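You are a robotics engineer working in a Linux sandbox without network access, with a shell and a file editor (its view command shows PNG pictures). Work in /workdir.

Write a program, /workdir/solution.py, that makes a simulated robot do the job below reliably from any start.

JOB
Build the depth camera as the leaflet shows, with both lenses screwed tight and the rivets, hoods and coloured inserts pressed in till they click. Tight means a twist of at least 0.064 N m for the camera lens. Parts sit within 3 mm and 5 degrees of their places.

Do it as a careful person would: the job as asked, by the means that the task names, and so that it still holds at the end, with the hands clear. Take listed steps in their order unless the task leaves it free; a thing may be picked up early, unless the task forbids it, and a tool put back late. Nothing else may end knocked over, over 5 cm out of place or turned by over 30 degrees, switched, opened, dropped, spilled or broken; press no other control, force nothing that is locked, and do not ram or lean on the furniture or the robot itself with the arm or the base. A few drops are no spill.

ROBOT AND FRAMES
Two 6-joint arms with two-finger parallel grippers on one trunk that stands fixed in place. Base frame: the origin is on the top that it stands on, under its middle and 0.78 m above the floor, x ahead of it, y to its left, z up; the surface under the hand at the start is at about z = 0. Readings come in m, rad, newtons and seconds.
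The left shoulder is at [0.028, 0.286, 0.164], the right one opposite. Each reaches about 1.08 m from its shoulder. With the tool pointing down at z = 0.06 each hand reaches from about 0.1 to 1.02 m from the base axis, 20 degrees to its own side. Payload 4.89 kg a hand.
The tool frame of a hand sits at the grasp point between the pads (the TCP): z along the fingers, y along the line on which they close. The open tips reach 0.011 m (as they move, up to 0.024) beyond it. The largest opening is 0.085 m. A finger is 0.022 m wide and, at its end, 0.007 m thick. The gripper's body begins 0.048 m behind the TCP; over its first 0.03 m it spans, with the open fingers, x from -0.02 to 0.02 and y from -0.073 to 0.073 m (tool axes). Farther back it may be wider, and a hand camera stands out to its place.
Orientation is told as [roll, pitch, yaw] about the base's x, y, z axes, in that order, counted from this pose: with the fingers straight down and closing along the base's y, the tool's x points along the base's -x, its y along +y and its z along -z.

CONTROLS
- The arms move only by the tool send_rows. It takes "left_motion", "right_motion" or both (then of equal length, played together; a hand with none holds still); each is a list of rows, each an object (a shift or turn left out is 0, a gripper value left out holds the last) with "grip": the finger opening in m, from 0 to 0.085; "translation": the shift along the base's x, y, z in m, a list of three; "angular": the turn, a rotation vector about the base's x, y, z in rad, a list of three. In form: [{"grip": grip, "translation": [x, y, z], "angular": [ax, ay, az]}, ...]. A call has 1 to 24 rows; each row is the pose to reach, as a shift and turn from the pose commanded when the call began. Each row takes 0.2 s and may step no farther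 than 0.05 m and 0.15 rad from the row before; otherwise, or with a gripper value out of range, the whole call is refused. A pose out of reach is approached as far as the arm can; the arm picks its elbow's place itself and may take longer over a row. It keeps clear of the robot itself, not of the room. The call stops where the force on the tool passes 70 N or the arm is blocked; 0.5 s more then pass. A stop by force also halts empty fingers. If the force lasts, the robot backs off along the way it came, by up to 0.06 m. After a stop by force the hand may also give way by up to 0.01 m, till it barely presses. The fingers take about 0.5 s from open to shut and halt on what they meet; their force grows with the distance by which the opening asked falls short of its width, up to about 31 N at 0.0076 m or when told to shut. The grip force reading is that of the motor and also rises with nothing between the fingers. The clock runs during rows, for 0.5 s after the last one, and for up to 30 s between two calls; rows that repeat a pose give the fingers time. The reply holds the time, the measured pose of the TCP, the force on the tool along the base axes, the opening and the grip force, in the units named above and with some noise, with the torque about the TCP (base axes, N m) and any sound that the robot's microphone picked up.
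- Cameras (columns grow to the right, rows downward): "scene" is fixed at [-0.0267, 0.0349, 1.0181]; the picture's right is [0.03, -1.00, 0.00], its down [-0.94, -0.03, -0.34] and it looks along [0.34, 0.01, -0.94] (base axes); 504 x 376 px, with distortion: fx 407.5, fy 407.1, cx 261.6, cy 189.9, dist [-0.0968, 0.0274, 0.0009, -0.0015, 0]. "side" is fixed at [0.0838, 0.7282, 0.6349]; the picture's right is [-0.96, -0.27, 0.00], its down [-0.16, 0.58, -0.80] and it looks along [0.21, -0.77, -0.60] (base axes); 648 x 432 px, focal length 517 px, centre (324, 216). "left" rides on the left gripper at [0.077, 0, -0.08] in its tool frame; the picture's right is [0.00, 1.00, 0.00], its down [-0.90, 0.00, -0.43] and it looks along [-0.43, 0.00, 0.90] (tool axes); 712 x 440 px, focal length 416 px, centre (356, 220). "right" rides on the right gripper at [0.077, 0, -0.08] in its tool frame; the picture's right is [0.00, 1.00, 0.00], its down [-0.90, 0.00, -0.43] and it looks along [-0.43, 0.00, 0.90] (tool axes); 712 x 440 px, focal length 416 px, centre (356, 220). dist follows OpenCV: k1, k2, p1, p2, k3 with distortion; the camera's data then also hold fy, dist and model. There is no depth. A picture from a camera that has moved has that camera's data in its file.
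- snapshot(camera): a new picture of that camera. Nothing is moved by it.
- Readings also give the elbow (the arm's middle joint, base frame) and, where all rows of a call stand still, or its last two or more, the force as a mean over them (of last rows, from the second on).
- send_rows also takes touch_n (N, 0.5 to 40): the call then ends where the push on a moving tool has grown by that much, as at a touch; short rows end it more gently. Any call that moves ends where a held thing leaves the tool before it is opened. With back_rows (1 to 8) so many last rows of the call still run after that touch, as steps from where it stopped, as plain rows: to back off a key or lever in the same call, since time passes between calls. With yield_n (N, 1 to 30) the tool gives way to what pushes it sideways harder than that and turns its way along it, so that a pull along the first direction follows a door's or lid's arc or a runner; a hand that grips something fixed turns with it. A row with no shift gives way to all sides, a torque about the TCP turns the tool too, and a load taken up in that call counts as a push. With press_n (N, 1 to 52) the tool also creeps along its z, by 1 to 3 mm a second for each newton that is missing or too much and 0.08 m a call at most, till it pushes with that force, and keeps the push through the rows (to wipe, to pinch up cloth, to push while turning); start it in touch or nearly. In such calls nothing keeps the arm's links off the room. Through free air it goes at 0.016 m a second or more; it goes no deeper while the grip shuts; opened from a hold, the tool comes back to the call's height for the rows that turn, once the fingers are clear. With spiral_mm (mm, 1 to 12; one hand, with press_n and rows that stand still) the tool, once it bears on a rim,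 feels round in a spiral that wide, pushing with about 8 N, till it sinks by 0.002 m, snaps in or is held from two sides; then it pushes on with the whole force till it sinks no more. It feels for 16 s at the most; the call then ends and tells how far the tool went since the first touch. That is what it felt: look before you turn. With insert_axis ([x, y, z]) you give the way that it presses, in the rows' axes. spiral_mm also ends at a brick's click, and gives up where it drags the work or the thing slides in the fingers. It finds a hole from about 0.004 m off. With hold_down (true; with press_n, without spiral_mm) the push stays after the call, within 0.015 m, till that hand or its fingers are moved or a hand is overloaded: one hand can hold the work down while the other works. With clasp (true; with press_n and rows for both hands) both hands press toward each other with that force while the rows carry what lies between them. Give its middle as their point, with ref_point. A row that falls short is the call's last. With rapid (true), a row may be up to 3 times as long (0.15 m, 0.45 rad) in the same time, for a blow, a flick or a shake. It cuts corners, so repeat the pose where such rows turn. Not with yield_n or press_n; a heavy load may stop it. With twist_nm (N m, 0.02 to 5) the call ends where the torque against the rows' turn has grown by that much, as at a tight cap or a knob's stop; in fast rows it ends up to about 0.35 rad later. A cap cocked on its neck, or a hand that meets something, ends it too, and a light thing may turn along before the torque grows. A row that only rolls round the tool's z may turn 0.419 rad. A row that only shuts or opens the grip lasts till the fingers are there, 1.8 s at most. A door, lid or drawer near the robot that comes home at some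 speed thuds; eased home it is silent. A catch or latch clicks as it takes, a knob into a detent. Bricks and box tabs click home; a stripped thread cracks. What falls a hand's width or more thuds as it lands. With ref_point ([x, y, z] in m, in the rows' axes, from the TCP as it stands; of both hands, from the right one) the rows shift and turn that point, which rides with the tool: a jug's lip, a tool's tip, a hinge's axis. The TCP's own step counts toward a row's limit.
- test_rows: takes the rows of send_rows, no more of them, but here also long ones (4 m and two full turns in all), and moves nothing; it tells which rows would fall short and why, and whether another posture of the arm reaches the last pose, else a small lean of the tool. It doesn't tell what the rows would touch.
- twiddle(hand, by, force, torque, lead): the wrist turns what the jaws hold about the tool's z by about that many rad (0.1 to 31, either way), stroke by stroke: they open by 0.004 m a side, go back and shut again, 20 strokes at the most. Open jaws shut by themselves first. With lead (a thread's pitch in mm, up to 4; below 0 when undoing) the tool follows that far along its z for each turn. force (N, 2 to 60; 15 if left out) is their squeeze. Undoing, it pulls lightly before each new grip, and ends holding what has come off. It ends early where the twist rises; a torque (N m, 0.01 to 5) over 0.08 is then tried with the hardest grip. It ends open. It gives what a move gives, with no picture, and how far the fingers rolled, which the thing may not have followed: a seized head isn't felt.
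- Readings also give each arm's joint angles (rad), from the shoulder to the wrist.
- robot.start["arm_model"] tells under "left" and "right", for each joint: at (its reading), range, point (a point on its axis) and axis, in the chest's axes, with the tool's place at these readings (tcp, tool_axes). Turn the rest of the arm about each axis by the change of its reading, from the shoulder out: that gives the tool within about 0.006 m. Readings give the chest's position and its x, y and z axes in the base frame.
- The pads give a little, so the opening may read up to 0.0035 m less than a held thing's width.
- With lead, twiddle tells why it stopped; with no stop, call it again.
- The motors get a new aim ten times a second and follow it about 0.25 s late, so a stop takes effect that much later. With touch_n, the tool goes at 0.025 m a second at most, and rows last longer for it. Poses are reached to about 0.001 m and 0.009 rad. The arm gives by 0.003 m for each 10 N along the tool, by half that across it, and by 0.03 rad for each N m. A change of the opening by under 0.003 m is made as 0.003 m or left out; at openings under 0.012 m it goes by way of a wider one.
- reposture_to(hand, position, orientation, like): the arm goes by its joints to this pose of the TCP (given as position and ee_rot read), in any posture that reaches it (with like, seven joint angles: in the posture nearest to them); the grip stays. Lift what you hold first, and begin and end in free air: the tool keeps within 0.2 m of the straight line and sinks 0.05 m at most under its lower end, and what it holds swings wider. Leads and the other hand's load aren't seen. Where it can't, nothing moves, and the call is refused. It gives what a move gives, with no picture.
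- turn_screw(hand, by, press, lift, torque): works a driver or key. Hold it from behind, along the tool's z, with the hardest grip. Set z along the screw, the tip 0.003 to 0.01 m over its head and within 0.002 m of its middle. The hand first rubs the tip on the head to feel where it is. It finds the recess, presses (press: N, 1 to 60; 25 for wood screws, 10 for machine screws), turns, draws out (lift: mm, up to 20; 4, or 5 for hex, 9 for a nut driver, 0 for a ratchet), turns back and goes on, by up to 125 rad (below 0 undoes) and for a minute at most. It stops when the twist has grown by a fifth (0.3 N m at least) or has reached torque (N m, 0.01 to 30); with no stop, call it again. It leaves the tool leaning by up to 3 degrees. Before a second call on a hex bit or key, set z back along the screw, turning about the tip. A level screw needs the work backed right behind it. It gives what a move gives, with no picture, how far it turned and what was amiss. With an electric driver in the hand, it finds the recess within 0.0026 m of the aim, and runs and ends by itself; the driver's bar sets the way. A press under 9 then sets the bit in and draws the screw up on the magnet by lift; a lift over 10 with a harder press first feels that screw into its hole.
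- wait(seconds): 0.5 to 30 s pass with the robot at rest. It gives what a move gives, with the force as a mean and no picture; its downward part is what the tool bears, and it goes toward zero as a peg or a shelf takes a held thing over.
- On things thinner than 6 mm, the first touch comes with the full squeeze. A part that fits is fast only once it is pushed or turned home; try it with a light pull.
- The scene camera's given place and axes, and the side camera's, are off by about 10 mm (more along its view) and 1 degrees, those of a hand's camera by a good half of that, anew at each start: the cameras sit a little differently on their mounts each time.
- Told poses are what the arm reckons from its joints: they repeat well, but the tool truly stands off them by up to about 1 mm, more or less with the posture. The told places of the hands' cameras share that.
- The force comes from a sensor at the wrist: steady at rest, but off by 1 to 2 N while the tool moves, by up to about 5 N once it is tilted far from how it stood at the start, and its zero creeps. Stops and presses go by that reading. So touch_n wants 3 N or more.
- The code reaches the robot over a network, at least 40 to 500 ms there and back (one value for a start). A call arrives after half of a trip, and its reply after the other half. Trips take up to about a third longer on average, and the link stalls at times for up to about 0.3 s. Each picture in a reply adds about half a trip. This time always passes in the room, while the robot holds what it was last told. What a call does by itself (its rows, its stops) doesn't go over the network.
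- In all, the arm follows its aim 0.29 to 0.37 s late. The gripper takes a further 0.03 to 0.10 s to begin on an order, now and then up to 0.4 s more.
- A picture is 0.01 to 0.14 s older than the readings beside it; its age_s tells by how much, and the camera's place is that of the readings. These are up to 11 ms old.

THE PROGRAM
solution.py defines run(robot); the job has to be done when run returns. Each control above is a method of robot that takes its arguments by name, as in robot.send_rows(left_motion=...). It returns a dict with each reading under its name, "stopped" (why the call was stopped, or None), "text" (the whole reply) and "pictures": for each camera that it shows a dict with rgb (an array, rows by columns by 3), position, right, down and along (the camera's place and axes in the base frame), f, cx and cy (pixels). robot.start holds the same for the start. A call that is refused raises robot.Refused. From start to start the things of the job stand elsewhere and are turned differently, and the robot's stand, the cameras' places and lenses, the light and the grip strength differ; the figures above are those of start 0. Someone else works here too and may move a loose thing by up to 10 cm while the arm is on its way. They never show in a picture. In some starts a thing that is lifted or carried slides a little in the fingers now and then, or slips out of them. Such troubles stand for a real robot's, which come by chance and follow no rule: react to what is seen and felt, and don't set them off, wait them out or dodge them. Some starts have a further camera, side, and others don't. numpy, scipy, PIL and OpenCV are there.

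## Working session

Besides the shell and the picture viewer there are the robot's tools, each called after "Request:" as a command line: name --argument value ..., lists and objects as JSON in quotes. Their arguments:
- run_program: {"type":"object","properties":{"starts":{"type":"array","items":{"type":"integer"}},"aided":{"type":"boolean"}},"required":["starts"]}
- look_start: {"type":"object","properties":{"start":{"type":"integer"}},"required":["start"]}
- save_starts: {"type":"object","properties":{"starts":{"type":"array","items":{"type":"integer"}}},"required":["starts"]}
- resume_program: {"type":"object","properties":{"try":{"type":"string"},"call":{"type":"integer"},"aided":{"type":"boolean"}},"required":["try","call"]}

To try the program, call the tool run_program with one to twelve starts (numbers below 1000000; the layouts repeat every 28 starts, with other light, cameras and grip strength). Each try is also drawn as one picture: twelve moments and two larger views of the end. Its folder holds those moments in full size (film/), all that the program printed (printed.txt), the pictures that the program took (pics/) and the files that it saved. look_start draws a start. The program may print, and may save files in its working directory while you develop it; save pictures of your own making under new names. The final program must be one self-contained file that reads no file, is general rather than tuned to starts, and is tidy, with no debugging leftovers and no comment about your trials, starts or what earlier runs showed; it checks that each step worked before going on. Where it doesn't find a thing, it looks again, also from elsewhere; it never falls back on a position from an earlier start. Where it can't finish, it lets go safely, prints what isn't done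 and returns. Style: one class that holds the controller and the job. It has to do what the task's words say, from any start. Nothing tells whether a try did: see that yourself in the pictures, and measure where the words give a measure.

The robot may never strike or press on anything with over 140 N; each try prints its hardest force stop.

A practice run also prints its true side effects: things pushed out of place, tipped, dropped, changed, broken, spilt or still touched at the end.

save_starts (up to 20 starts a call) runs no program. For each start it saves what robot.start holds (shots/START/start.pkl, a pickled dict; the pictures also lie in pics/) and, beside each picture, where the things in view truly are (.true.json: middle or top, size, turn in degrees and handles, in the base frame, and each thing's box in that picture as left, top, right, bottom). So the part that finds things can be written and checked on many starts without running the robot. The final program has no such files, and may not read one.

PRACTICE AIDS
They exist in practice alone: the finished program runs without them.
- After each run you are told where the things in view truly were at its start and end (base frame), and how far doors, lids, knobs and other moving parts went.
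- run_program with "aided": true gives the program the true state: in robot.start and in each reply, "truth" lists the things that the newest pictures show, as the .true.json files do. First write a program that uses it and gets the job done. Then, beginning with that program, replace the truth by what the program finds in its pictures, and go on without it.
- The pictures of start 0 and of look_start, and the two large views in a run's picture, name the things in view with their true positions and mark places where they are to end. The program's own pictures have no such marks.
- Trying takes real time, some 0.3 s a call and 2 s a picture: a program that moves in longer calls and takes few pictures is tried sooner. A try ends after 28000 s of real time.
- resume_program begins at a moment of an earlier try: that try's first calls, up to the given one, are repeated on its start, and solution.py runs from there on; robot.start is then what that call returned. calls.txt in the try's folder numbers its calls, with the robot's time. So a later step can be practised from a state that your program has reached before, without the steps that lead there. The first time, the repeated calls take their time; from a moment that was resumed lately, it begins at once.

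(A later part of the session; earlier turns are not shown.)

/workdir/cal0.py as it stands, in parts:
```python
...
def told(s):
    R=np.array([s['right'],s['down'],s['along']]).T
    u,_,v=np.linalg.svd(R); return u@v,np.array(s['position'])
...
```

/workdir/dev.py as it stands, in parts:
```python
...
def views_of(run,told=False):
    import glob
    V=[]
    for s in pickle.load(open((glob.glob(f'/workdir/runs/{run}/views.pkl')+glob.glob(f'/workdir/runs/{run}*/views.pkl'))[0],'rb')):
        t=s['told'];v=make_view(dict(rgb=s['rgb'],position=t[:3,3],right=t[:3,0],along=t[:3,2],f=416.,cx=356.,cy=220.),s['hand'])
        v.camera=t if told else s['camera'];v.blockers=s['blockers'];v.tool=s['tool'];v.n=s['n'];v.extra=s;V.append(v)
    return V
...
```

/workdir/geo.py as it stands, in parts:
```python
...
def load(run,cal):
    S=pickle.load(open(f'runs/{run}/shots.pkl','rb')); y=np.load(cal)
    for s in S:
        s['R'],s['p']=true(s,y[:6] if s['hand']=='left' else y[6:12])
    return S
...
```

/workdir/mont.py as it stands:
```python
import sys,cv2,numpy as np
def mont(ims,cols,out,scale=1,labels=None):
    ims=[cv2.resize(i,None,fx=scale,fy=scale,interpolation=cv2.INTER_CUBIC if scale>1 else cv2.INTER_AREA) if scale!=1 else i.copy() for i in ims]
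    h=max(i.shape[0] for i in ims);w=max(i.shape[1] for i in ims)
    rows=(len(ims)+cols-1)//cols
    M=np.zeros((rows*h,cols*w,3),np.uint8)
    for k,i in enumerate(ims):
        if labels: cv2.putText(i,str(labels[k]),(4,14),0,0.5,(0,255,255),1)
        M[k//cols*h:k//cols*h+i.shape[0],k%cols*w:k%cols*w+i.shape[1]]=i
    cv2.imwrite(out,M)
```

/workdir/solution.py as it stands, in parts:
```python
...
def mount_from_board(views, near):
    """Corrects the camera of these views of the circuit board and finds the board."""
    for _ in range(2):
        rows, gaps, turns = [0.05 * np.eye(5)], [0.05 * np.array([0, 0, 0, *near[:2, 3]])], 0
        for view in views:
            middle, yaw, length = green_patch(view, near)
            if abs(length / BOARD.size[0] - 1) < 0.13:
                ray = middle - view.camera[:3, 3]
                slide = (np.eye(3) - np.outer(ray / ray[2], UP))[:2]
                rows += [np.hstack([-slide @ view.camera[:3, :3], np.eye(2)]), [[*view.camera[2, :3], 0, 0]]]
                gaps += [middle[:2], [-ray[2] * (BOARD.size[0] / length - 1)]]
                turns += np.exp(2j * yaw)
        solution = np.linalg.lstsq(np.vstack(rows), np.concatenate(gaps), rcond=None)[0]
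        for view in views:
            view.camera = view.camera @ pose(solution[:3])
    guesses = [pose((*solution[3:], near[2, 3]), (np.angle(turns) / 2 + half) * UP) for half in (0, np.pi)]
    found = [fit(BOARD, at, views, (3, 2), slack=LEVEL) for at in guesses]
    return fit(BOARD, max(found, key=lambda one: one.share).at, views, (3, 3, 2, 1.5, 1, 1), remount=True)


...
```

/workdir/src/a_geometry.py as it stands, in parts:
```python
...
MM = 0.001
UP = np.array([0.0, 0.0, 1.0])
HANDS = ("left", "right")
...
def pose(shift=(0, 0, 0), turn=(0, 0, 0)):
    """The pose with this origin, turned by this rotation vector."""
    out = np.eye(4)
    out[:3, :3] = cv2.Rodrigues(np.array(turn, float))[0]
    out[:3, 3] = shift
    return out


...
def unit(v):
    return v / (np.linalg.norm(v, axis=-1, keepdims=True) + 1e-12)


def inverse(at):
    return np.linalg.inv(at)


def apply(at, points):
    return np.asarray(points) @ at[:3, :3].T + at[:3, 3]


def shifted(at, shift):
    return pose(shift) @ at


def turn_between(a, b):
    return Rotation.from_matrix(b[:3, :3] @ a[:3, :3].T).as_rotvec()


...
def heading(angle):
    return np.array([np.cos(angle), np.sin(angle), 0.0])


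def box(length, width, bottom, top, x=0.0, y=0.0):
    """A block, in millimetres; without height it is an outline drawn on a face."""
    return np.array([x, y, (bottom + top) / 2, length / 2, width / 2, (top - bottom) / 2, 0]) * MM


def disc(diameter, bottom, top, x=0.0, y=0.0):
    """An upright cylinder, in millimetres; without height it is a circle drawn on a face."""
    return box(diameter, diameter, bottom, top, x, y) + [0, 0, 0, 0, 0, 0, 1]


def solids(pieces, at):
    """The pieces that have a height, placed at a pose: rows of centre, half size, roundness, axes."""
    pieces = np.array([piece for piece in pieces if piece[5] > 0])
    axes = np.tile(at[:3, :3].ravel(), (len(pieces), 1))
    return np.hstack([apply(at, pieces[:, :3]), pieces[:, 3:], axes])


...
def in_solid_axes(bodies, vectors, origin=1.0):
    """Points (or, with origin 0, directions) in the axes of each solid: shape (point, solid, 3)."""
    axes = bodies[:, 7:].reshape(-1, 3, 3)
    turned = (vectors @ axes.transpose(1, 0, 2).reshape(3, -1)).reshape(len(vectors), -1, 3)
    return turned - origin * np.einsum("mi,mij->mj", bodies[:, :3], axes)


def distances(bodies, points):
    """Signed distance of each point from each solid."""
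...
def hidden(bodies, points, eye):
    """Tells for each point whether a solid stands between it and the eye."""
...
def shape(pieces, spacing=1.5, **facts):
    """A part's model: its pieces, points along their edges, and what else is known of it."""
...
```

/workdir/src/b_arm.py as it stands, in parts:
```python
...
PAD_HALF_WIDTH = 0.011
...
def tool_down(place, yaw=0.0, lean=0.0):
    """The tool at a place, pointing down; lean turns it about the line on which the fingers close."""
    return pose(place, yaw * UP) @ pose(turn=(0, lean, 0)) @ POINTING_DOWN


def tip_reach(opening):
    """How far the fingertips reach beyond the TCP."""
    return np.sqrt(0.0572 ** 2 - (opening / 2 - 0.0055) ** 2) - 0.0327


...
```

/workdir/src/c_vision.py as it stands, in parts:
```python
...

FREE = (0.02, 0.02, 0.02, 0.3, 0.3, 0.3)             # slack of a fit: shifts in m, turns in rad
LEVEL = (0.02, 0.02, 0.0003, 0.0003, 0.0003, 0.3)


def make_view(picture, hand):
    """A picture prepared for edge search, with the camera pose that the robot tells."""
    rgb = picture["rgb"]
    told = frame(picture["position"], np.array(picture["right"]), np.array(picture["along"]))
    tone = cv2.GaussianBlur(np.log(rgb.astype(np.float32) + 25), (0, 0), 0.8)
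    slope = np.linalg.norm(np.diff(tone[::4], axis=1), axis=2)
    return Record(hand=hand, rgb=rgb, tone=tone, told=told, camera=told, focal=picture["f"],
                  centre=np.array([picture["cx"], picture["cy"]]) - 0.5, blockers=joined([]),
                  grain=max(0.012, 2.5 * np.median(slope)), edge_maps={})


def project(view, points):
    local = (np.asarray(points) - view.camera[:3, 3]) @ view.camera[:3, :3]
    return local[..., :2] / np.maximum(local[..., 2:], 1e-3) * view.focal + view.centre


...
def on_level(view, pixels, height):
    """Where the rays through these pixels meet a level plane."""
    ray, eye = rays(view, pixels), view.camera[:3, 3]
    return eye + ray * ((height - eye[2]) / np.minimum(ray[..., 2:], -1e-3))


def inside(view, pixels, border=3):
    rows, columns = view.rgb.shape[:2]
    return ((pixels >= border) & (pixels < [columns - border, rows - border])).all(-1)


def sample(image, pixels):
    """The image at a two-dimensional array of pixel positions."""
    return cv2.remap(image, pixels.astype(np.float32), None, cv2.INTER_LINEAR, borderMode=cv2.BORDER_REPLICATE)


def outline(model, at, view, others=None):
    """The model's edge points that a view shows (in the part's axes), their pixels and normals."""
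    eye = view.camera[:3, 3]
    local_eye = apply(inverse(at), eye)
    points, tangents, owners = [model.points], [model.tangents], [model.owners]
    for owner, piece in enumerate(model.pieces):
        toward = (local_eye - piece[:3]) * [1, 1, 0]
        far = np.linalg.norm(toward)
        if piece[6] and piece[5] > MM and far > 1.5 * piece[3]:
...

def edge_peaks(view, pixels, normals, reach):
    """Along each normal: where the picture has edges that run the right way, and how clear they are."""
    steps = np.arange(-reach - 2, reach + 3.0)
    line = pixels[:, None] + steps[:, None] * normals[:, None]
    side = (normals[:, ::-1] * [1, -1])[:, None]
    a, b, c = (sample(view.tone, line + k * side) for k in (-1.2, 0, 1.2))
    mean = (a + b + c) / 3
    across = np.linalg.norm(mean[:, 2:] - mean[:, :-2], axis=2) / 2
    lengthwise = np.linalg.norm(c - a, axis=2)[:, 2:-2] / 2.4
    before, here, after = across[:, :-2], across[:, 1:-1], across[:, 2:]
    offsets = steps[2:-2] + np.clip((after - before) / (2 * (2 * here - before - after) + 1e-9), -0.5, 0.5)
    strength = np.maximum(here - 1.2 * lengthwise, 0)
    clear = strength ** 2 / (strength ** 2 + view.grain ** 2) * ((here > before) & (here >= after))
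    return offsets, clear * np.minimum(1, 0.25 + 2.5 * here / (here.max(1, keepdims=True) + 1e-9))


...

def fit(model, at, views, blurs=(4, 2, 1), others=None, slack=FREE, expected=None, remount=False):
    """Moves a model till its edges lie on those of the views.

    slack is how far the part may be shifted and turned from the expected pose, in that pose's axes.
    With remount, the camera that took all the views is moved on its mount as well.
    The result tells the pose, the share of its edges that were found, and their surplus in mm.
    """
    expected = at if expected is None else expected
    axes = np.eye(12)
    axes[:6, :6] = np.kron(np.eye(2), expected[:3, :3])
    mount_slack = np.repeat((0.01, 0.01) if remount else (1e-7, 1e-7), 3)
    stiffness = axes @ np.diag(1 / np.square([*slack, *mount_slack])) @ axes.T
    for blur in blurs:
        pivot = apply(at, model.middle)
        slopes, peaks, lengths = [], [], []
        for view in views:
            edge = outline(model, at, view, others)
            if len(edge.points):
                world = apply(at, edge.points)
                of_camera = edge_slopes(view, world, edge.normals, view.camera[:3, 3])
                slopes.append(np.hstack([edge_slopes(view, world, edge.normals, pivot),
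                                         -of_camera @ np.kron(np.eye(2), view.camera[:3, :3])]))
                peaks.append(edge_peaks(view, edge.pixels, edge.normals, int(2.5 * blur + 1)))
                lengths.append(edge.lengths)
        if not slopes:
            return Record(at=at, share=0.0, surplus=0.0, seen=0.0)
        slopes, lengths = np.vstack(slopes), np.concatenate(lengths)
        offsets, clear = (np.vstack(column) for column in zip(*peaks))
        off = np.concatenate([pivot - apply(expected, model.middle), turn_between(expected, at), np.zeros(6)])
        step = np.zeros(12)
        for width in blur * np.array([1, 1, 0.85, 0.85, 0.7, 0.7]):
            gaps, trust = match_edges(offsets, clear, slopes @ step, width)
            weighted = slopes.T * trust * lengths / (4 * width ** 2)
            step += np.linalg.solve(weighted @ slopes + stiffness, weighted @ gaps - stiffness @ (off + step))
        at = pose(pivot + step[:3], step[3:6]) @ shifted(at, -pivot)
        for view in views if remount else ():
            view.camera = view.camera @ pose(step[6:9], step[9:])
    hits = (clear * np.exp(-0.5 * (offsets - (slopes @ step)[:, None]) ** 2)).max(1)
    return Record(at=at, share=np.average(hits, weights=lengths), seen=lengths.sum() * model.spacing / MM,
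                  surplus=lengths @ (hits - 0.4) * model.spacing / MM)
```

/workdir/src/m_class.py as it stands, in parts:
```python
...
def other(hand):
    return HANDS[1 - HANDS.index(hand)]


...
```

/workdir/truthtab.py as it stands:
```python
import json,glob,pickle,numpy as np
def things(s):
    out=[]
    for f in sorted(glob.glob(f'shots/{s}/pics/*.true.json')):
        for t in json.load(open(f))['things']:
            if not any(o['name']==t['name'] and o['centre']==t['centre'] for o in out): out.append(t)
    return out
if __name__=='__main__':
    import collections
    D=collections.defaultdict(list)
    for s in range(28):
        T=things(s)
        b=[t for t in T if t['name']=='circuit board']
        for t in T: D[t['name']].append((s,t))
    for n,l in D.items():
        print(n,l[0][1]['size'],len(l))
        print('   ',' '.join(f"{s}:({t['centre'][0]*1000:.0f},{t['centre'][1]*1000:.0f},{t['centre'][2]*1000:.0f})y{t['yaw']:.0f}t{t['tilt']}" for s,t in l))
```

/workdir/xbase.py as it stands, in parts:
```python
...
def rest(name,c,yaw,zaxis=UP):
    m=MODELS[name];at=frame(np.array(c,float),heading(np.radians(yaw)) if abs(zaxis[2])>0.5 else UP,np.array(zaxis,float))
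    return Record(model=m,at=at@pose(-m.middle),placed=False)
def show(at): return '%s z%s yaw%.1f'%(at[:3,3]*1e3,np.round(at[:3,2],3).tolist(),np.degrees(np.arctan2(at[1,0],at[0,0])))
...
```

View /workdir/view/a.png

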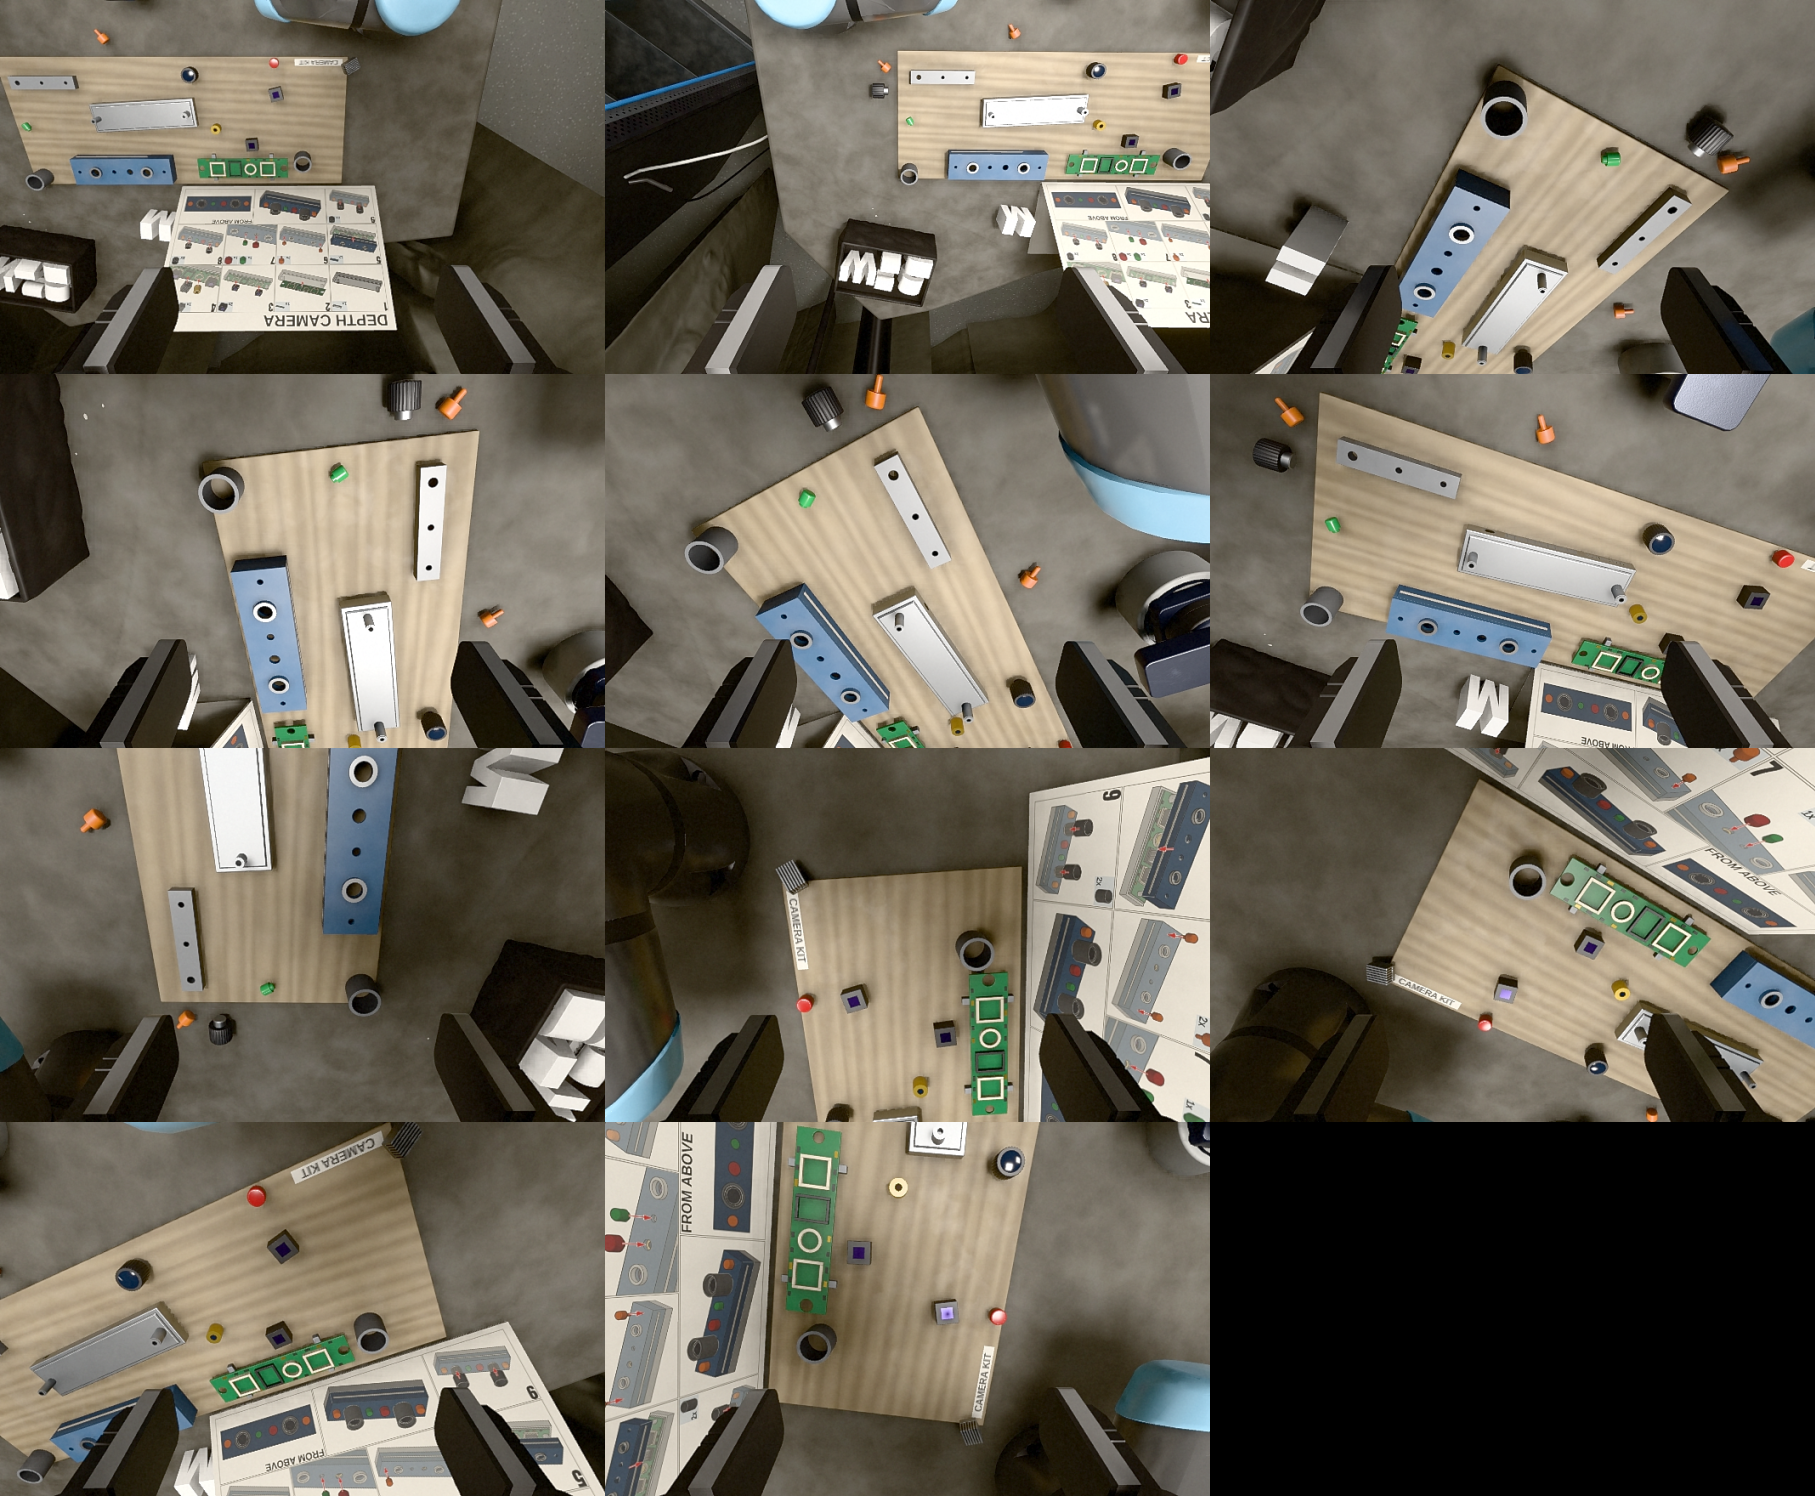

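```bash
cd /workdir && cat > t.py <<'E'
exec(open('dev.py').read())
from truthtab import things
import collections
D=collections.defaultdict(collections.Counter)
for s in range(28):
    for t in things(s): D[t['name']][(t['tilt'],int(round(t['centre'][2]*1000)))]+=1
for k,v in D.items(): print(k,dict(v))
# wood chroma per camera and start
runs=['024_start%d'%k for k in (0,2,3)]+['026_start%d'%k for k in (1,5,9,11,13,16,18,23)]
for r in runs:
    V=views_of(r);bc=[t for t in things(int(r.split('start')[1])) if t['name']=='circuit board'][0]['centre']
    out=[]
    for v in V[:2]:
        P=np.array([[bc[0]-0.09+x,bc[1]-0.12+y,0.006] for x in np.linspace(-.12,.12,20) for y in np.linspace(-.3,.3,40)])
        px=project(v,P);px=px[inside(v,px)];t=np.median(sample(v.tone,px[None])[0],0)
        Q=np.array([[bc[0]-0.09+x,bc[1]-0.12+y,0.0] for x in np.linspace(-.12,.12,20) for y in (-.39,-.36,.36,.39)])
        px=project(v,Q);px=px[inside(v,px)];u=np.median(sample(v.tone,px[None])[0],0)
        out+=[t[0]-t[1],t[2]-t[1],t[1],u[0]-u[1],u[2]-u[1],u[1],v.grain]
    print(r,np.array(out))
E
python t.py
```

```text
camera back {(1, 26): 9, (3, 26): 1, (0, 27): 11, (2, 25): 3, (9, 25): 1, (4, 26): 2, (1, 25): 1}
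circuit board {(0, 18): 28}
image sensor {(24, 13): 2, (0, 15): 48, (21, 13): 1, (0, 9): 1, (19, 13): 1, (29, 13): 1, (16, 13): 1, (20, 13): 1}
dot projector {(90, 9): 4, (0, 15): 23, (0, 9): 1}
heat sink {(0, 15): 22, (18, 12): 1, (15, 12): 1, (22, 14): 1, (25, 11): 1, (25, 14): 1, (24, 13): 1}
camera cover {(11, 23): 1, (0, 23): 25, (7, 23): 1, (9, 22): 1}
push rivet {(180, 19): 39, (92, 8): 7, (92, 14): 7, (93, 8): 1, (93, 14): 1, (180, 13): 1}
camera lens {(0, 21): 46, (0, 15): 3, (90, 14): 7}
lens hood {(15, 21): 3, (0, 23): 45, (13, 20): 1, (14, 21): 2, (18, 22): 2, (16, 21): 1, (13, 21): 1, (11, 20): 1}
projector window {(0, 14): 23, (92, 9): 4, (0, 8): 1}
status lens {(92, 6): 2, (180, 8): 1, (92, 12): 24}
letter r {(0, 72): 8}
camera leaflet {(0, 133): 16}
capital letter s {(0, 72): 1}
letter m {(0, 30): 2}
letter a {(0, 72): 1}
letter w {(0, 72): 1}
024_start0 [ 0.11 -0.2   5.02  0.05 -0.13  4.4   0.04  0.1  -0.16  5.22  0.04 -0.07  4.73  0.03]
024_start2 [ 0.2  -0.24  5.08  0.13 -0.17  4.64  0.04  0.14 -0.2   5.16  0.08 -0.12  4.69  0.04]
024_start3 [ 0.09 -0.16  5.13  0.05 -0.1   4.72  0.04  0.04 -0.14  5.05 -0.01 -0.07  4.59  0.06]
026_start1 [ 0.09 -0.17  5.06  0.03 -0.09  4.61  0.03  0.08 -0.16  5.09  0.01 -0.08  4.62  0.04]
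026_start5 [ 0.08 -0.14  4.97 -0.02 -0.06  4.53  0.03  0.08 -0.12  5.15 -0.   -0.05  4.76  0.05]
026_start9 [ 0.1  -0.17  5.06  0.05 -0.13  4.53  0.03  0.11 -0.17  5.39  0.05 -0.1   4.98  0.04]
026_start11 [ 0.1  -0.17  5.17  0.03 -0.16  4.48  0.04  0.1  -0.17  5.28  0.04 -0.11  4.86  0.04]
026_start13 [ 0.11 -0.18  5.03  0.07 -0.16  4.46  0.04  0.11 -0.16  5.29  0.05 -0.1   4.87  0.04]
026_start16 [ 0.12 -0.19  5.1   0.06 -0.12  4.48  0.05  0.1  -0.16  5.18  0.04 -0.07  4.76  0.05]
026_start18 [ 0.09 -0.11  5.18  0.03 -0.07  4.65  0.03  0.09 -0.17  5.27  0.02 -0.1   4.82  0.04]
026_start23 [ 0.11 -0.18  5.16  0.06 -0.12  4.64  0.04  0.1  -0.18  5.23  0.04 -0.12  4.74  0.04]
```

```bash
cd /workdir && python - <<'E'
import re
p='src/c_vision.py';s=open(p).read()
s=s.replace('''FREE = (0.02, 0.02, 0.02, 0.3, 0.3, 0.3)             # slack of a fit: shifts in m, turns in rad
LEVEL = (0.02, 0.02, 0.0003, 0.0003, 0.0003, 0.3)
''','''FREE = (0.02, 0.02, 0.02, 0.3, 0.3, 0.3)             # slack of a fit: shifts in m, turns in rad
LEVEL = (0.02, 0.02, 0.0003, 0.0003, 0.0003, 0.3)
WOOD = np.array([0.1, 0.0, -0.17])                   # the mat's tint under neutral light
HUES = {"red": (-25, 24, 0.35), "orange": (24, 65, 0.48), "yellow": (65, 105, 0.42),     # from, to, least depth
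        "green": (125, 190, 0.12), "blue": (195, 255, 0.09)}
''')
s=s.replace('''                  grain=max(0.012, 2.5 * np.median(slope)), edge_maps={})''','''                  grain=max(0.012, 2.5 * np.median(slope)), cast=np.zeros(3), layers={})''')
s=s.replace('''def outline(model''','''def layer(view, name):
    """A picture of one property of the view: a colour, the slopes, or where the table is in sight."""
    if name in view.layers:
        return view.layers[name]
    red, green, blue = np.moveaxis(view.tone - view.cast, 2, 0)
    rows, columns = green.shape
    if name in HUES:
        low, high, depth = HUES[name]
        hue = np.degrees(np.arctan2(green - blue, red - green))
        image = ((hue - low) % 360 < high - low) & (np.hypot(green - blue, red - green) > depth)
    elif name == "light":
        image = green
    elif name == "pale":
        image = np.clip(1.5 - np.hypot(red - green, blue - green) / 0.09, 0, 1) * (green > np.median(green) - 0.15)
    elif name == "dark":
        small = (cv2.resize(green, (columns // 4, rows // 4), interpolation=cv2.INTER_AREA) * 80 - 240).clip(0, 255)
        around = cv2.medianBlur(small.astype(np.uint8), 2 * int(0.011 * view.focal / view.camera[2, 3]) + 1)
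        image = np.clip((cv2.resize(around, (columns, rows)) / 80 + 3 - green - 0.1) / 0.25, 0, 1)
    elif name == "slopes":
        across, down = (cv2.Sobel(view.tone, cv2.CV_32F, 1 - k, k) / 8 for k in (0, 1))
        image = np.dstack([(across * across).sum(2), (across * down).sum(2), (down * down).sum(2)])
    else:
        grid = np.dstack(np.meshgrid(np.arange(4, columns, 8), np.arange(4, rows, 8)))
        covered = hidden(view.blockers, on_level(view, grid.reshape(-1, 2), 0.012), view.camera[:3, 3])
        image = cv2.resize(cv2.erode(np.uint8(~covered.reshape(grid.shape[:2])), None), (columns, rows))
    view.layers[name] = np.float32(image)
    return view.layers[name]


def in_sight(view, points):
    """1 for each point of a two-dimensional array that is in the picture and not behind a blocker, else 0."""
    pixels = project(view, points)
    return inside(view, pixels) * sample(layer(view, "open"), pixels)


def coverage(views, name, points):
    """The mean of a layer at these points over the views that show them, and the number of those views."""
    weights = [in_sight(view, points) for view in views]
    total = sum(weight * sample(layer(view, name), project(view, points)) for view, weight in zip(views, weights))
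    return total / (sum(weights) + 1e-6), sum(weights)


def outline(model''')
s=s.replace('''def edge_peaks(''','''def edge_scores(model, at, views, shifts):
    """For each shift of a model: how much of its outline then lies on edges that run the right way."""
    total = np.zeros(len(shifts))
    for view in views:
        edge = outline(model, at, view)
        if len(edge.points):
            pixels = project(view, apply(at, edge.points) + shifts[:, None])
            xx, xy, yy = np.moveaxis(sample(layer(view, "slopes"), pixels), 2, 0)
            x, y = edge.normals.T
            across = np.maximum(xx * x * x + 2 * xy * x * y + yy * y * y, 0)
            strength = np.maximum(np.sqrt(across) - 1.2 * np.sqrt(np.maximum(xx + yy - across, 0)), 0)
            total += (strength / (strength + 1.5 * view.grain) - 0.25) * inside(view, pixels) @ edge.lengths
    return total * model.spacing / MM


def edge_peaks(''')
s=s.replace('''def fit(model, at, views, blurs=(4, 2, 1), others=None, slack=FREE, expected=None, remount=False):''','''def fit(model, at, views, blurs=(4, 2, 1), others=None, slack=FREE, slack_axes=np.eye(4), remount=False):''')
s=s.replace('''slack is how far the part may be shifted and turned from the expected pose, in that pose's axes.''','''slack is how far the part may be shifted and turned from the given pose, in the axes of slack_axes.''')
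s=s.replace('''    expected = at if expected is None else expected
    axes = np.eye(12)
    axes[:6, :6] = np.kron(np.eye(2), expected[:3, :3])''','''    expected, axes = at, np.eye(12)
    axes[:6, :6] = np.kron(np.eye(2), slack_axes[:3, :3])''')
s=s.replace("return Record(at=at, share=0.0,","return Record(model=model, at=at, share=0.0,").replace("return Record(at=at, share=np.average","return Record(model=model, at=at, share=np.average")
open(p,'w').write(s)
E
cat > src/d_parts.py <<'E'


# ---------------------------------------------------------------- the parts
# symmetry: in how many turns about its z axis a part looks the same (0: it is round).
# tips: how high above its origin the fingertips stay when they put it in.
# split: below this height one hand holds it when it is handed to the other.
# entry: how far above its seat it first meets the assembly.

def both_ends(make, x):
    return [make(-x), make(x)]


POSTS = shape([disc(13, 21, 42.3, -86), disc(10, 21, 42.3, 86), *both_ends(lambda x: disc(5.3, 42.5, 42.5, x), 86)], 0.7)
BACK = shape([box(199.4, 55.4, 0, 16.7), box(190, 45.8, 16.7, 21), *POSTS.pieces],
             name="camera back", colour="pale", symmetry=1, tips=4, entry=0)
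BOARD = shape([box(188, 44, 0, 2.6), *both_ends(lambda x: box(30.8, 30.8, 2.6, 8, x), 52),
               *both_ends(lambda x: box(24.8, 24.8, 8, 8, x), 52), disc(24.8, 2.6, 8, -16), disc(18.8, 8, 8, -16),
               box(26.8, 34.8, 2.6, 8, 16), box(20.8, 28.8, 8, 8, 16), disc(14.8, 2.6, 2.6, -86), disc(11.8, 2.6, 2.6, 86)],
              name="circuit board", colour="green", symmetry=1, tips=-2.5, entry=22)
COVER = shape([box(200, 56, 0, 30), *both_ends(lambda x: disc(24, 30, 34, x), 52),
               *both_ends(lambda x: disc(16, 34, 34, x), 52), *both_ends(lambda x: disc(6, 30, 30, x), 86),
               disc(12, 30, 30, -16), disc(8, 30, 30, 16)],
              name="camera cover", colour="blue", symmetry=1, tips=12, entry=26)
SENSOR = shape([box(24, 24, 0.5, 18), box(12, 12, 18, 18)], 1.2,
               name="image sensor", colour="dark", symmetry=4, tips=8, split=7, entry=5)
PROJECTOR = shape([disc(18, 1, 18), disc(7.5, 18, 18)], 1.2,
                  name="dot projector", colour="yellow", symmetry=0, tips=8, split=7, entry=5)
SINK = shape([box(20, 28, 0, 17), *(box(1.6, 28, 17, 17, 3.067 * k) for k in range(-3, 4))], 1.6,
             name="heat sink", colour="dark", symmetry=2, tips=8, split=7, entry=5)
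RIVET = shape([disc(16, 13, 24.5), disc(5.4, 0, 13)], 1.0,
              name="push rivet", colour="orange", symmetry=0, tips=15.5, split=11, entry=13)
WINDOW = shape([disc(18, 4, 15.5), disc(11.6, 0, 4)], 1.0,
               name="projector window", colour="red", symmetry=0, tips=6.5, split=8.5, entry=4)
STATUS = shape([disc(13, 4, 15.5), disc(7.6, 0, 4)], 0.8,
               name="status lens", colour="green", symmetry=0, tips=6.5, split=8.5, entry=4)
LENS = shape([disc(27.6, 8, 30), disc(15.6, 0, 8), disc(21, 30, 30)], 1.4,
             name="camera lens", colour="dark", symmetry=0, tips=19, split=17, entry=8)
HOOD = shape([disc(36, 0, 34), disc(29, 34, 34), disc(29, 0, 0)],
             name="lens hood", colour="dark", symmetry=0, tips=18, split=16, entry=26)
LONG_PARTS = (BACK, BOARD, COVER)
SMALL_PARTS = (SENSOR, PROJECTOR, SINK, RIVET, WINDOW, STATUS, LENS, HOOD)
INSERTS = (RIVET, WINDOW, STATUS)

# The leaflet's steps: each part with its seat (x and z, in mm) in the axes of the camera back.
STEPS = [(BACK, 0, 0), (BOARD, 0, 21), (SENSOR, -52, 24), (SENSOR, 52, 24), (PROJECTOR, -16, 24), (SINK, 16, 24),
         (COVER, 0, 18), (RIVET, -86, 35), (RIVET, 86, 35), (WINDOW, -16, 44), (STATUS, 16, 44),
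         (LENS, -52, 44), (LENS, 52, 44), (HOOD, -52, 48), (HOOD, 52, 48)]

MAT = shape([box(660, 260, 0, 6)], 6, colour="light")
HOLDER = shape([box(120, 24, 0, 13)], 2, colour="pale")
LEAFLET = shape([box(420, 0.6, 0, 306)], 6)
LEAFLET_LEAN = np.radians(30)
LEAFLET_TOP = 0.265
RISER_TOP = 0.014
SIDE_ROOM = 0.72


def turns_of(model, count=24):
    """The turns about its own axis that leave a part looking the same."""
    count = model.symmetry or count
    return [pose(turn=UP * 2 * np.pi * k / count) for k in range(count)]


def rests_of(model):
    """The turns that take an upright part into each of the ways in which it can rest."""
    def spun(turn, span, count):
        return [pose(turn=UP * span * k / count) @ pose(turn=turn) for k in range(count)]

    if model is HOOD:
        return [pose()] + spun((0, np.pi / 2, 0), np.pi, 8)
    if model.symmetry == 0:
        lying = np.radians(92 if any(model is one for one in INSERTS) else 90)
        return [pose(), pose(turn=(np.pi, 0, 0))] + spun((0, lying, 0), 2 * np.pi, 16)
    span, count = 2 * np.pi / model.symmetry, 24 // model.symmetry
    sides = [(0, np.pi / 2, 0), (np.pi / 2, 0, 0)][:4 // model.symmetry]
    return (spun((0, 0, 0), span, count) + spun((np.pi, 0, 0), span, count)
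            + [turn for side in sides for turn in spun(side, 2 * np.pi, 16)])


def grips_from_above(model, tips=None):
    """Grips with which a part can be put in: the tool in the part's axes, the width held, and a cost."""
    long = model.size[0] > 0.1
    grips = []
    for turn in turns_of(model) if model.symmetry in (0, 4) else [pose(), pose(turn=UP * np.pi)]:
        for lean, along in itertools.product((0, -0.2, 0.2, -0.4, 0.4), (0, -0.025, 0.025) if long else (0,)):
            width = model.size[1]
            corner = np.array([along + np.sign(lean) * 0.005, 0, (tips or model.tips) * MM])
            tool = tool_down(corner, 0, lean) @ pose((np.sign(lean) * PAD_HALF_WIDTH, 0, -tip_reach(width)))
            grips.append(Record(tool=turn @ tool, width=width, cost=8 * abs(lean) + 60 * abs(along)))
    return grips


def grips_from_below(model):
    """Grips on the lower end of a part that leave its upper end free for the other hand."""
    grips = []
    for turn in turns_of(model) if model.symmetry == 0 else turns_of(SENSOR):
        across = 1 if abs(turn[0, 0]) > 0.5 else 0
        width = max(2 * piece[3 + across] for piece in model.pieces if piece[2] - piece[5] < model.split * MM)
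        for slant, side, depth in itertools.product((0.55, 0.8, 1.05, 1.3, np.pi / 2), (-1, 1), (0.35, 0.12)):
            radial = -depth * model.size[:2].min() * np.cos(2 * slant)
            tool = pose((side * radial, 0, model.split * MM), (0, side * slant, 0))
            tool = tool @ pose((side * PAD_HALF_WIDTH, 0, -tip_reach(width)))
            grips.append(Record(tool=turn @ tool, width=width, cost=8 * (0.35 - depth)))
    return grips
E
cat > src/e_find.py <<'E'


# ---------------------------------------------------------------- finding things

def grid_on(at, half_length, half_width, step):
    """A two-dimensional array of points on the xy plane of a pose."""
    x, y = np.meshgrid(np.arange(-half_length, half_length + 1e-6, step), np.arange(-half_width, half_width + 1e-6, step))
    return apply(at, np.dstack([x, y, 0 * x]))


def ground_under(supports, points):
    """The height of the table, or of the highest level block, under each point."""
    local = np.abs(in_solid_axes(supports, points.reshape(-1, 3))[..., :2])
    over = (local < supports[:, 3:5]).all(2)
    return (over * (supports[:, 2] + supports[:, 5])).max(1).reshape(points.shape[:-1])


def drops(model, at, supports, shifts):
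    """The shifts, each with the rise or fall that then puts the part on the ground."""
    points = apply(at, model.points[::max(1, len(model.points) // 120)]) + shifts[:, None]
    return shifts + (ground_under(supports, points) - points[..., 2]).max(1)[:, None] * UP


def peaks_of(image, spacing, least, most):
    """Rows and columns of the highest local maxima of an image."""
    rows, columns = np.nonzero((image >= cv2.dilate(image, np.ones((spacing, spacing)))) & (image > least))
    return sorted(zip(rows, columns), key=lambda place: -image[place])[:most]


def oblongs(views, model, area, height, most):
    """Likely poses of an oblong thing: where a patch of its size has more of its colour than the surroundings."""
    step = model.size[1] / 14
    grid = grid_on(shifted(area.at, (height + model.pieces[0][5] * 2) * UP), *area.half, step)
    image, count = coverage(views, model.colour, grid)
    image = np.float32(np.where(count > 0.5, image, np.median(image[count > 0.5])))
    reach = np.arange(-int(0.8 * model.size[0] / step), int(0.8 * model.size[0] / step) + 1) * step
    offsets = np.dstack(np.meshgrid(reach, reach))
    yaws, scores = np.arange(0, np.pi, np.pi / 60), []
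    for yaw in yaws:
        beyond = (np.abs(offsets @ pose(turn=yaw * UP)[:2, :2]) - model.size[:2] / 2).max(2)
        within, around = beyond < 0, (beyond > 0) & (beyond < 3 * step)
        scores.append(cv2.filter2D(image, -1, np.float32(within / within.sum() - around / around.sum())))
    best = np.argmax(scores, 0)
    return [pose((*grid[place][:2], height), yaws[best[place]] * UP) @ pose(turn=turn_between(pose(), area.at))
            for place in peaks_of(np.max(scores, 0), 7, 0.08, most)]


def best_of(fits):
    return max(fits, key=lambda found: found.surplus, default=None)


def find_mat(views):
    area = Record(at=pose((0.35, 0, 0)), half=(0.45, 0.7))
    return best_of(fit(MAT, at, views, (14, 10, 6, 3, 2), slack=LEVEL) for at in oblongs(views, MAT, area, 0.0, 4))


def find_leaflet(views, mat):
    """The leaflet leans back beyond the mat's far edge, which lies along the mat's y axis."""
    at = mat @ pose((0, MAT.size[1] / 2 + 0.03, 0), (-LEAFLET_LEAN, 0, 0))
    shifts = grid_on(pose(turn=turn_between(pose(), mat)), 0.36, 0.06, 0.003).reshape(-1, 3)
    scores = edge_scores(LEAFLET, at, views, shifts)
    return best_of(fit(LEAFLET, shifted(at, shifts[k]), views, (3, 2), slack=(0.01, 0.01, 0.001, 0.002, 0.002, 0.03))
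                   for k in np.argsort(-scores)[:5])


def mount_from_board(views, near):
    """Corrects the camera of these views of the circuit board and finds the board."""
    for _ in range(2):
        rows, gaps = [0.05 * np.eye(5)], [0.05 * np.array([0, 0, 0, *near[:2, 3]])]
        for view in views:
            for at in oblongs([view], BOARD, Record(at=near, half=(0.15, 0.08)), RISER_TOP, 1):
                ray = at[:3, 3] - view.camera[:3, 3]
                slide = (np.eye(3) - np.outer(ray / ray[2], UP))[:2]
                rows.append(np.hstack([-slide @ view.camera[:3, :3], np.eye(2)]))
                gaps.append(at[:2, 3])
        solution = np.linalg.lstsq(np.vstack(rows), np.concatenate(gaps), rcond=None)[0]
        for view in views:
            view.camera = view.camera @ pose(solution[:3])
        near = shifted(near, [*(solution[3:] - near[:2, 3]), 0])
    found = best_of(fit(BOARD, near @ pose(turn=half * UP), views, (6, 4, 3, 2), slack=LEVEL) for half in (0, np.pi))
    return fit(BOARD, found.at, views, (3, 3, 2, 1.5, 1, 1), slack=(0.02, 0.02, 0.001, 0.001, 0.001, 0.3), remount=True)


def nearest_views(views, point, most):
    """The views that show a point best, from different sides."""
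    ring = point + 0.018 * np.array([[heading(angle) for angle in np.arange(6) * np.pi / 3]])
    sights = np.array([view.camera[:3, 3] - point for view in views])
    worth = np.array([in_sight(view, ring).mean() ** 3 for view in views]) / np.linalg.norm(sights, axis=1)
    chosen = []
    while len(chosen) < most and worth.max() > 0.2:
        chosen.append(int(np.argmax(worth)))
        worth *= np.minimum(1, np.linalg.norm(unit(sights) - unit(sights[chosen[-1]]), axis=1) / 0.4)
    return [views[k] for k in chosen]


def resting_fit(model, at, views, others, supports, blurs=(3, 2, 1)):
    """Fits a loose part: flat on the ground where that is level under it, else also at any tilt."""
    found = fit(model, at, views, blurs, others)
    for turn in sorted(rests_of(model), key=lambda turn: -turn[2, :3] @ found.at[2, :3])[:1]:
        lean = np.cross(found.at[:3, :3] @ turn[2, :3], UP)
        flat = pose(apply(found.at, model.middle), unit(lean) * np.arcsin(np.linalg.norm(lean))) @ shifted(found.at, -apply(found.at, model.middle))
        flat = shifted(flat, drops(model, flat, supports, np.zeros((1, 3)))[0])
        flat = fit(model, flat, views, blurs, others, LEVEL)
    level = np.ptp(ground_under(supports, apply(flat.at, model.points))) == 0
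    found.flat, flat.flat = False, True
    return found if found.share > flat.share + (0.15 if level else 0.04) else flat


def find_small(model, point, views, others, supports):
    """The pose in which a small part near this point agrees best with the views."""
    views = nearest_views(views, point, 6)
    shifts = grid_on(pose(), 0.012, 0.012, 0.0015).reshape(-1, 3)
    ring = np.array([heading(angle) for angle in np.arange(16) * np.pi / 8])
    downhill = -(ground_under(supports, point + 0.022 * ring) @ ring)
    turns = rests_of(model)
    if np.linalg.norm(downhill) > MM:
        turns += [pose(turn=lean * np.cross(UP, unit(downhill))) @ turn
                  for turn in turns if turn[2, 2] > 0.9 for lean in (0.25, 0.45)]
    guesses = []
    for turn in turns:
        at = shifted(turn @ pose(-model.middle), point)
        at = shifted(at, drops(model, at, supports, np.zeros((1, 3)))[0])
        placed = drops(model, at, supports, shifts)
        scores = edge_scores(model, at, views[:4], placed)
        guesses.append((scores.max(), shifted(at, placed[np.argmax(scores)])))
    guesses.sort(key=lambda guess: -guess[0])
    return best_of(resting_fit(model, at, views, others, supports) for _, at in guesses[:4])


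def find_long(model, views, area, others, supports):
    fits = []
    for at in oblongs(views, model, area, MAT.height, 3):
        near = nearest_views(views, at[:3, 3], 7)
        fits += [resting_fit(model, at @ pose(turn=half * UP), near, others, supports, (8, 5, 3, 2, 1)) for half in (0, np.pi)]
    return best_of(fits)


def blobs(views, colour, area, known):
    """Places where the views agree on a small patch of this colour, away from the known solids."""
    grid = grid_on(shifted(area.at, 0.013 * UP), *area.half, 0.002)
    image, count = coverage(views, colour, grid)
    image = cv2.GaussianBlur(np.float32(image * np.minimum(count, 2) / 2), (0, 0), 3.0 if colour == "dark" else 1.5)
    places = np.array([grid[place] for place in peaks_of(image, 11, 0.28 if colour == "dark" else 0.15, 60)]).reshape(-1, 3)
    return places[distances(known, places).min(1) > 0.004][:16] if len(places) else places
E
cat > det.py <<'E'
exec(open('dev.py').read())
from truthtab import things
RUNS=['024_start%d'%k for k in (0,2,3)]+['026_start%d'%k for k in (1,5,9,11,13,16,18,23)]
def prep(r,verbose=True):
    s=int(r.split('start')[1]);T=things(s);V=views_of(r,told=True);t0=time.time()
    bc=[t for t in T if t['name']=='circuit board'][0]['centre']
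    over=[v for v in V if v.extra['tag']=='over']
    m=find_mat(over);mat=m.at if m.at[0,1]>0 else m.at@pose(turn=np.pi*UP)
    for v in over:
        g=grid_on(mat,0.3,0.11,0.01);px=project(v,g);tone=np.median(sample(v.tone,px)[in_sight(v,g)>0.5],0)
        for w in V:
            if w.hand==v.hand: w.cast=tone-tone[1]-WOOD;w.layers={}
    area=Record(at=mat,half=(0.42,0.22))
    near=oblongs(over,BOARD,area,RISER_TOP,1)[0]
    out='%s mat %.2f %s board0 %s'%(r,m.share,(mat[:2,3]-bc[:2])*1e3,(near[:2,3]-bc[:2])*1e3)
    M=pickle.load(open('mounts.pkl','rb'))
    for h in HANDS:
        C=[v for v in V if v.extra['tag']=='cal' and v.hand==h]
        f=mount_from_board(C,near);mount=inverse(C[0].told)@C[0].camera
        for v in V:
            if v.hand==h: v.camera=v.told@mount;v.layers={}
        out+=' | %.2f %s z%.1f'%(f.share,(f.at[:2,3]-bc[:2])*1e3,f.at[2,3]*1e3)
    m=fit(MAT,mat,V,(6,3,2,1),slack=LEVEL);mat=m.at
    L=find_leaflet(V,mat)
    out+=' mat %.2f %s leaf %.2f %s %.1fs'%(m.share,(mat[:2,3]-bc[:2])*1e3,L.share,(L.at[:2,3]-bc[:2])*1e3,time.time()-t0)
    if verbose: print(out,flush=True)
    pickle.dump(dict(cams=[v.camera for v in V],casts=[v.cast for v in V],mat=mat,leaflet=L.at,board=f.at),open('view/prep_%s.pkl'%r,'wb'))
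if __name__=='__main__':
    for r in RUNS[int(sys.argv[1])::2]: prep(r)
E
export OMP_NUM_THREADS=1; (python det.py 0 > view/o0.txt 2>&1 & python det.py 1 > view/o1.txt 2>&1; wait); cat view/o0.txt view/o1.txt
```

```text
024_start0 mat 0.50 [ -90.5  -126.08] board0 [-2.02 -8.15] | 0.83 [0.06 0.28] z14.6 | 0.00 [-0.28 -6.64] z14.0 mat 0.63 [ -90.41 -119.58] leaf 0.60 [42.66 70.22] 7.5s
numpy/_core/fromnumeric.py:3860: RuntimeWarning: Mean of empty slice.
  return _methods._mean(a, axis=axis, dtype=dtype,
numpy/_core/_methods.py:136: RuntimeWarning: invalid value encountered in divide
  ret = um.true_divide(
Traceback (most recent call last):
  File "/workdir/det.py", line 29, in <module>
    for r in RUNS[int(sys.argv[1])::2]: prep(r)
                                        ~~~~^^^
  File "/workdir/det.py", line 14, in prep
    near=oblongs(over,BOARD,area,RISER_TOP,1)[0]
         ~~~~~~~~~~~~~~~~~~~~~~~~~~~~~~~~~~~~^^^
IndexError: list index out of range
Traceback (most recent call last):
  File "/workdir/det.py", line 29, in <module>
    for r in RUNS[int(sys.argv[1])::2]: prep(r)
                                        ~~~~^^^
  File "/workdir/det.py", line 14, in prep
    near=oblongs(over,BOARD,area,RISER_TOP,1)[0]
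         ~~~~~~~~~~~~~~~~~~~~~~~~~~~~~~~~~~~~^^^
IndexError: list index out of range
```

```bash
cd /workdir && cat > t.py <<'E'
exec(open('det.py').read().split("if __name__")[0])
ims=[]
for r in RUNS[:3]:
    V=views_of(r,told=True);over=[v for v in V if v.extra['tag']=='over'];print([(v.extra['tag'],v.hand) for v in V][:14])
    area=Record(at=pose((0.35, 0, 0)), half=(0.45, 0.7))
    g=grid_on(area.at,*area.half,0.004);im,c=coverage(over,'light',g)
    ims.append(cv2.cvtColor(np.clip((im-3.5)*120,0,255).astype('u1'),cv2.COLOR_GRAY2BGR))
    for at in oblongs(over,MAT,area,0.,4):
        f=fit(MAT, at, over, (14, 10, 6, 3, 2), slack=LEVEL);print(show(at),show(f.at),f.share,f.surplus)
    ims.append(bgr(over[0])*layer(over[0],'open')[...,None].astype('u1'))
mont(ims,2,'view/a.png',0.8)
E
python t.py
```

```text
[('over', 'left'), ('over', 'right'), ('cal', 'left'), ('cal', 'left'), ('cal', 'left'), ('cal', 'left'), ('cal', 'left'), ('cal', 'right'), ('cal', 'right'), ('cal', 'right'), ('cal', 'right'), ('cal', 'right'), ('survey', 'right'), ('survey', 'right')]
[ 791.43 -700.      0.  ] z[0.0, 0.0, 1.0] yaw90.0 [ 743.06 -715.95    0.  ] z[0.0, 0.0, 1.0] yaw96.2 0.12435469430687252 -802.6625182049133
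[772.86 321.43   0.  ] z[0.0, 0.0, 1.0] yaw0.0 [808.06 273.3   -0.03] z[-0.0, -0.0, 1.0] yaw2.0 0.259014131682898 -397.537533037842
[308.57 -31.43   0.  ] z[0.0, 0.0, 1.0] yaw93.0 [341.5  -24.08  -0.23] z[-0.0, 0.0, 1.0] yaw89.8 0.495545971960606 446.95545407382707
[ 327.14 -291.43    0.  ] z[0.0, 0.0, 1.0] yaw90.0 [ 341.06 -309.2    -0.02] z[0.0, -0.0, 1.0] yaw89.9 0.2734391006156827 -511.0621153266102
[('over', 'left'), ('over', 'right'), ('cal', 'left'), ('cal', 'left'), ('cal', 'left'), ('cal', 'left'), ('cal', 'left'), ('cal', 'right'), ('cal', 'right'), ('cal', 'right'), ('cal', 'right'), ('cal', 'right'), ('survey', 'right'), ('survey', 'right')]
[772.86 692.86   0.  ] z[0.0, 0.0, 1.0] yaw0.0 [788.79 668.45  -0.  ] z[0.0, 0.0, 1.0] yaw1.4 0.17180267058537677 -460.2143308714436
[661.43 692.86   0.  ] z[0.0, 0.0, 1.0] yaw3.0 [654.19 646.15  -0.01] z[-0.0, 0.0, 1.0] yaw6.9 0.12459094621882835 -669.1206180716299
[791.43 191.43   0.  ] z[0.0, 0.0, 1.0] yaw90.0 [760.26 250.1    0.02] z[-0.0, 0.0, 1.0] yaw92.4 0.2338719579291924 -651.6369926210504
[661.43 154.29   0.  ] z[0.0, 0.0, 1.0] yaw90.0 [613.28 183.77   0.02] z[-0.0, 0.0, 1.0] yaw85.7 0.2816493014415821 -510.0864000589579
[('over', 'left'), ('over', 'right'), ('cal', 'left'), ('cal', 'left'), ('cal', 'left'), ('cal', 'left'), ('cal', 'left'), ('cal', 'right'), ('cal', 'right'), ('cal', 'right'), ('cal', 'right'), ('cal', 'right'), ('survey', 'right'), ('survey', 'right')]
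[ 791.43 -662.86    0.  ] z[0.0, 0.0, 1.0] yaw90.0 [ 775.93 -690.67   -0.01] z[0.0, -0.0, 1.0] yaw100.0 0.12176780396791201 -816.6784155961516
[791.43 191.43   0.  ] z[0.0, 0.0, 1.0] yaw0.0 [806.32 194.34   0.07] z[0.0, 0.0, 1.0] yaw5.1 0.20168343325154278 -698.1879697893157
[698.57 191.43   0.  ] z[0.0, 0.0, 1.0] yaw0.0 [688.77 176.29   0.02] z[0.0, 0.0, 1.0] yaw1.5 0.2259133324148351 -716.1525202668332
[791.43 692.86   0.  ] z[0.0, 0.0, 1.0] yaw0.0 [790.95 673.39   0.01] z[0.0, -0.0, 1.0] yaw10.1 0.1630850846838634 -422.2352137336716
```

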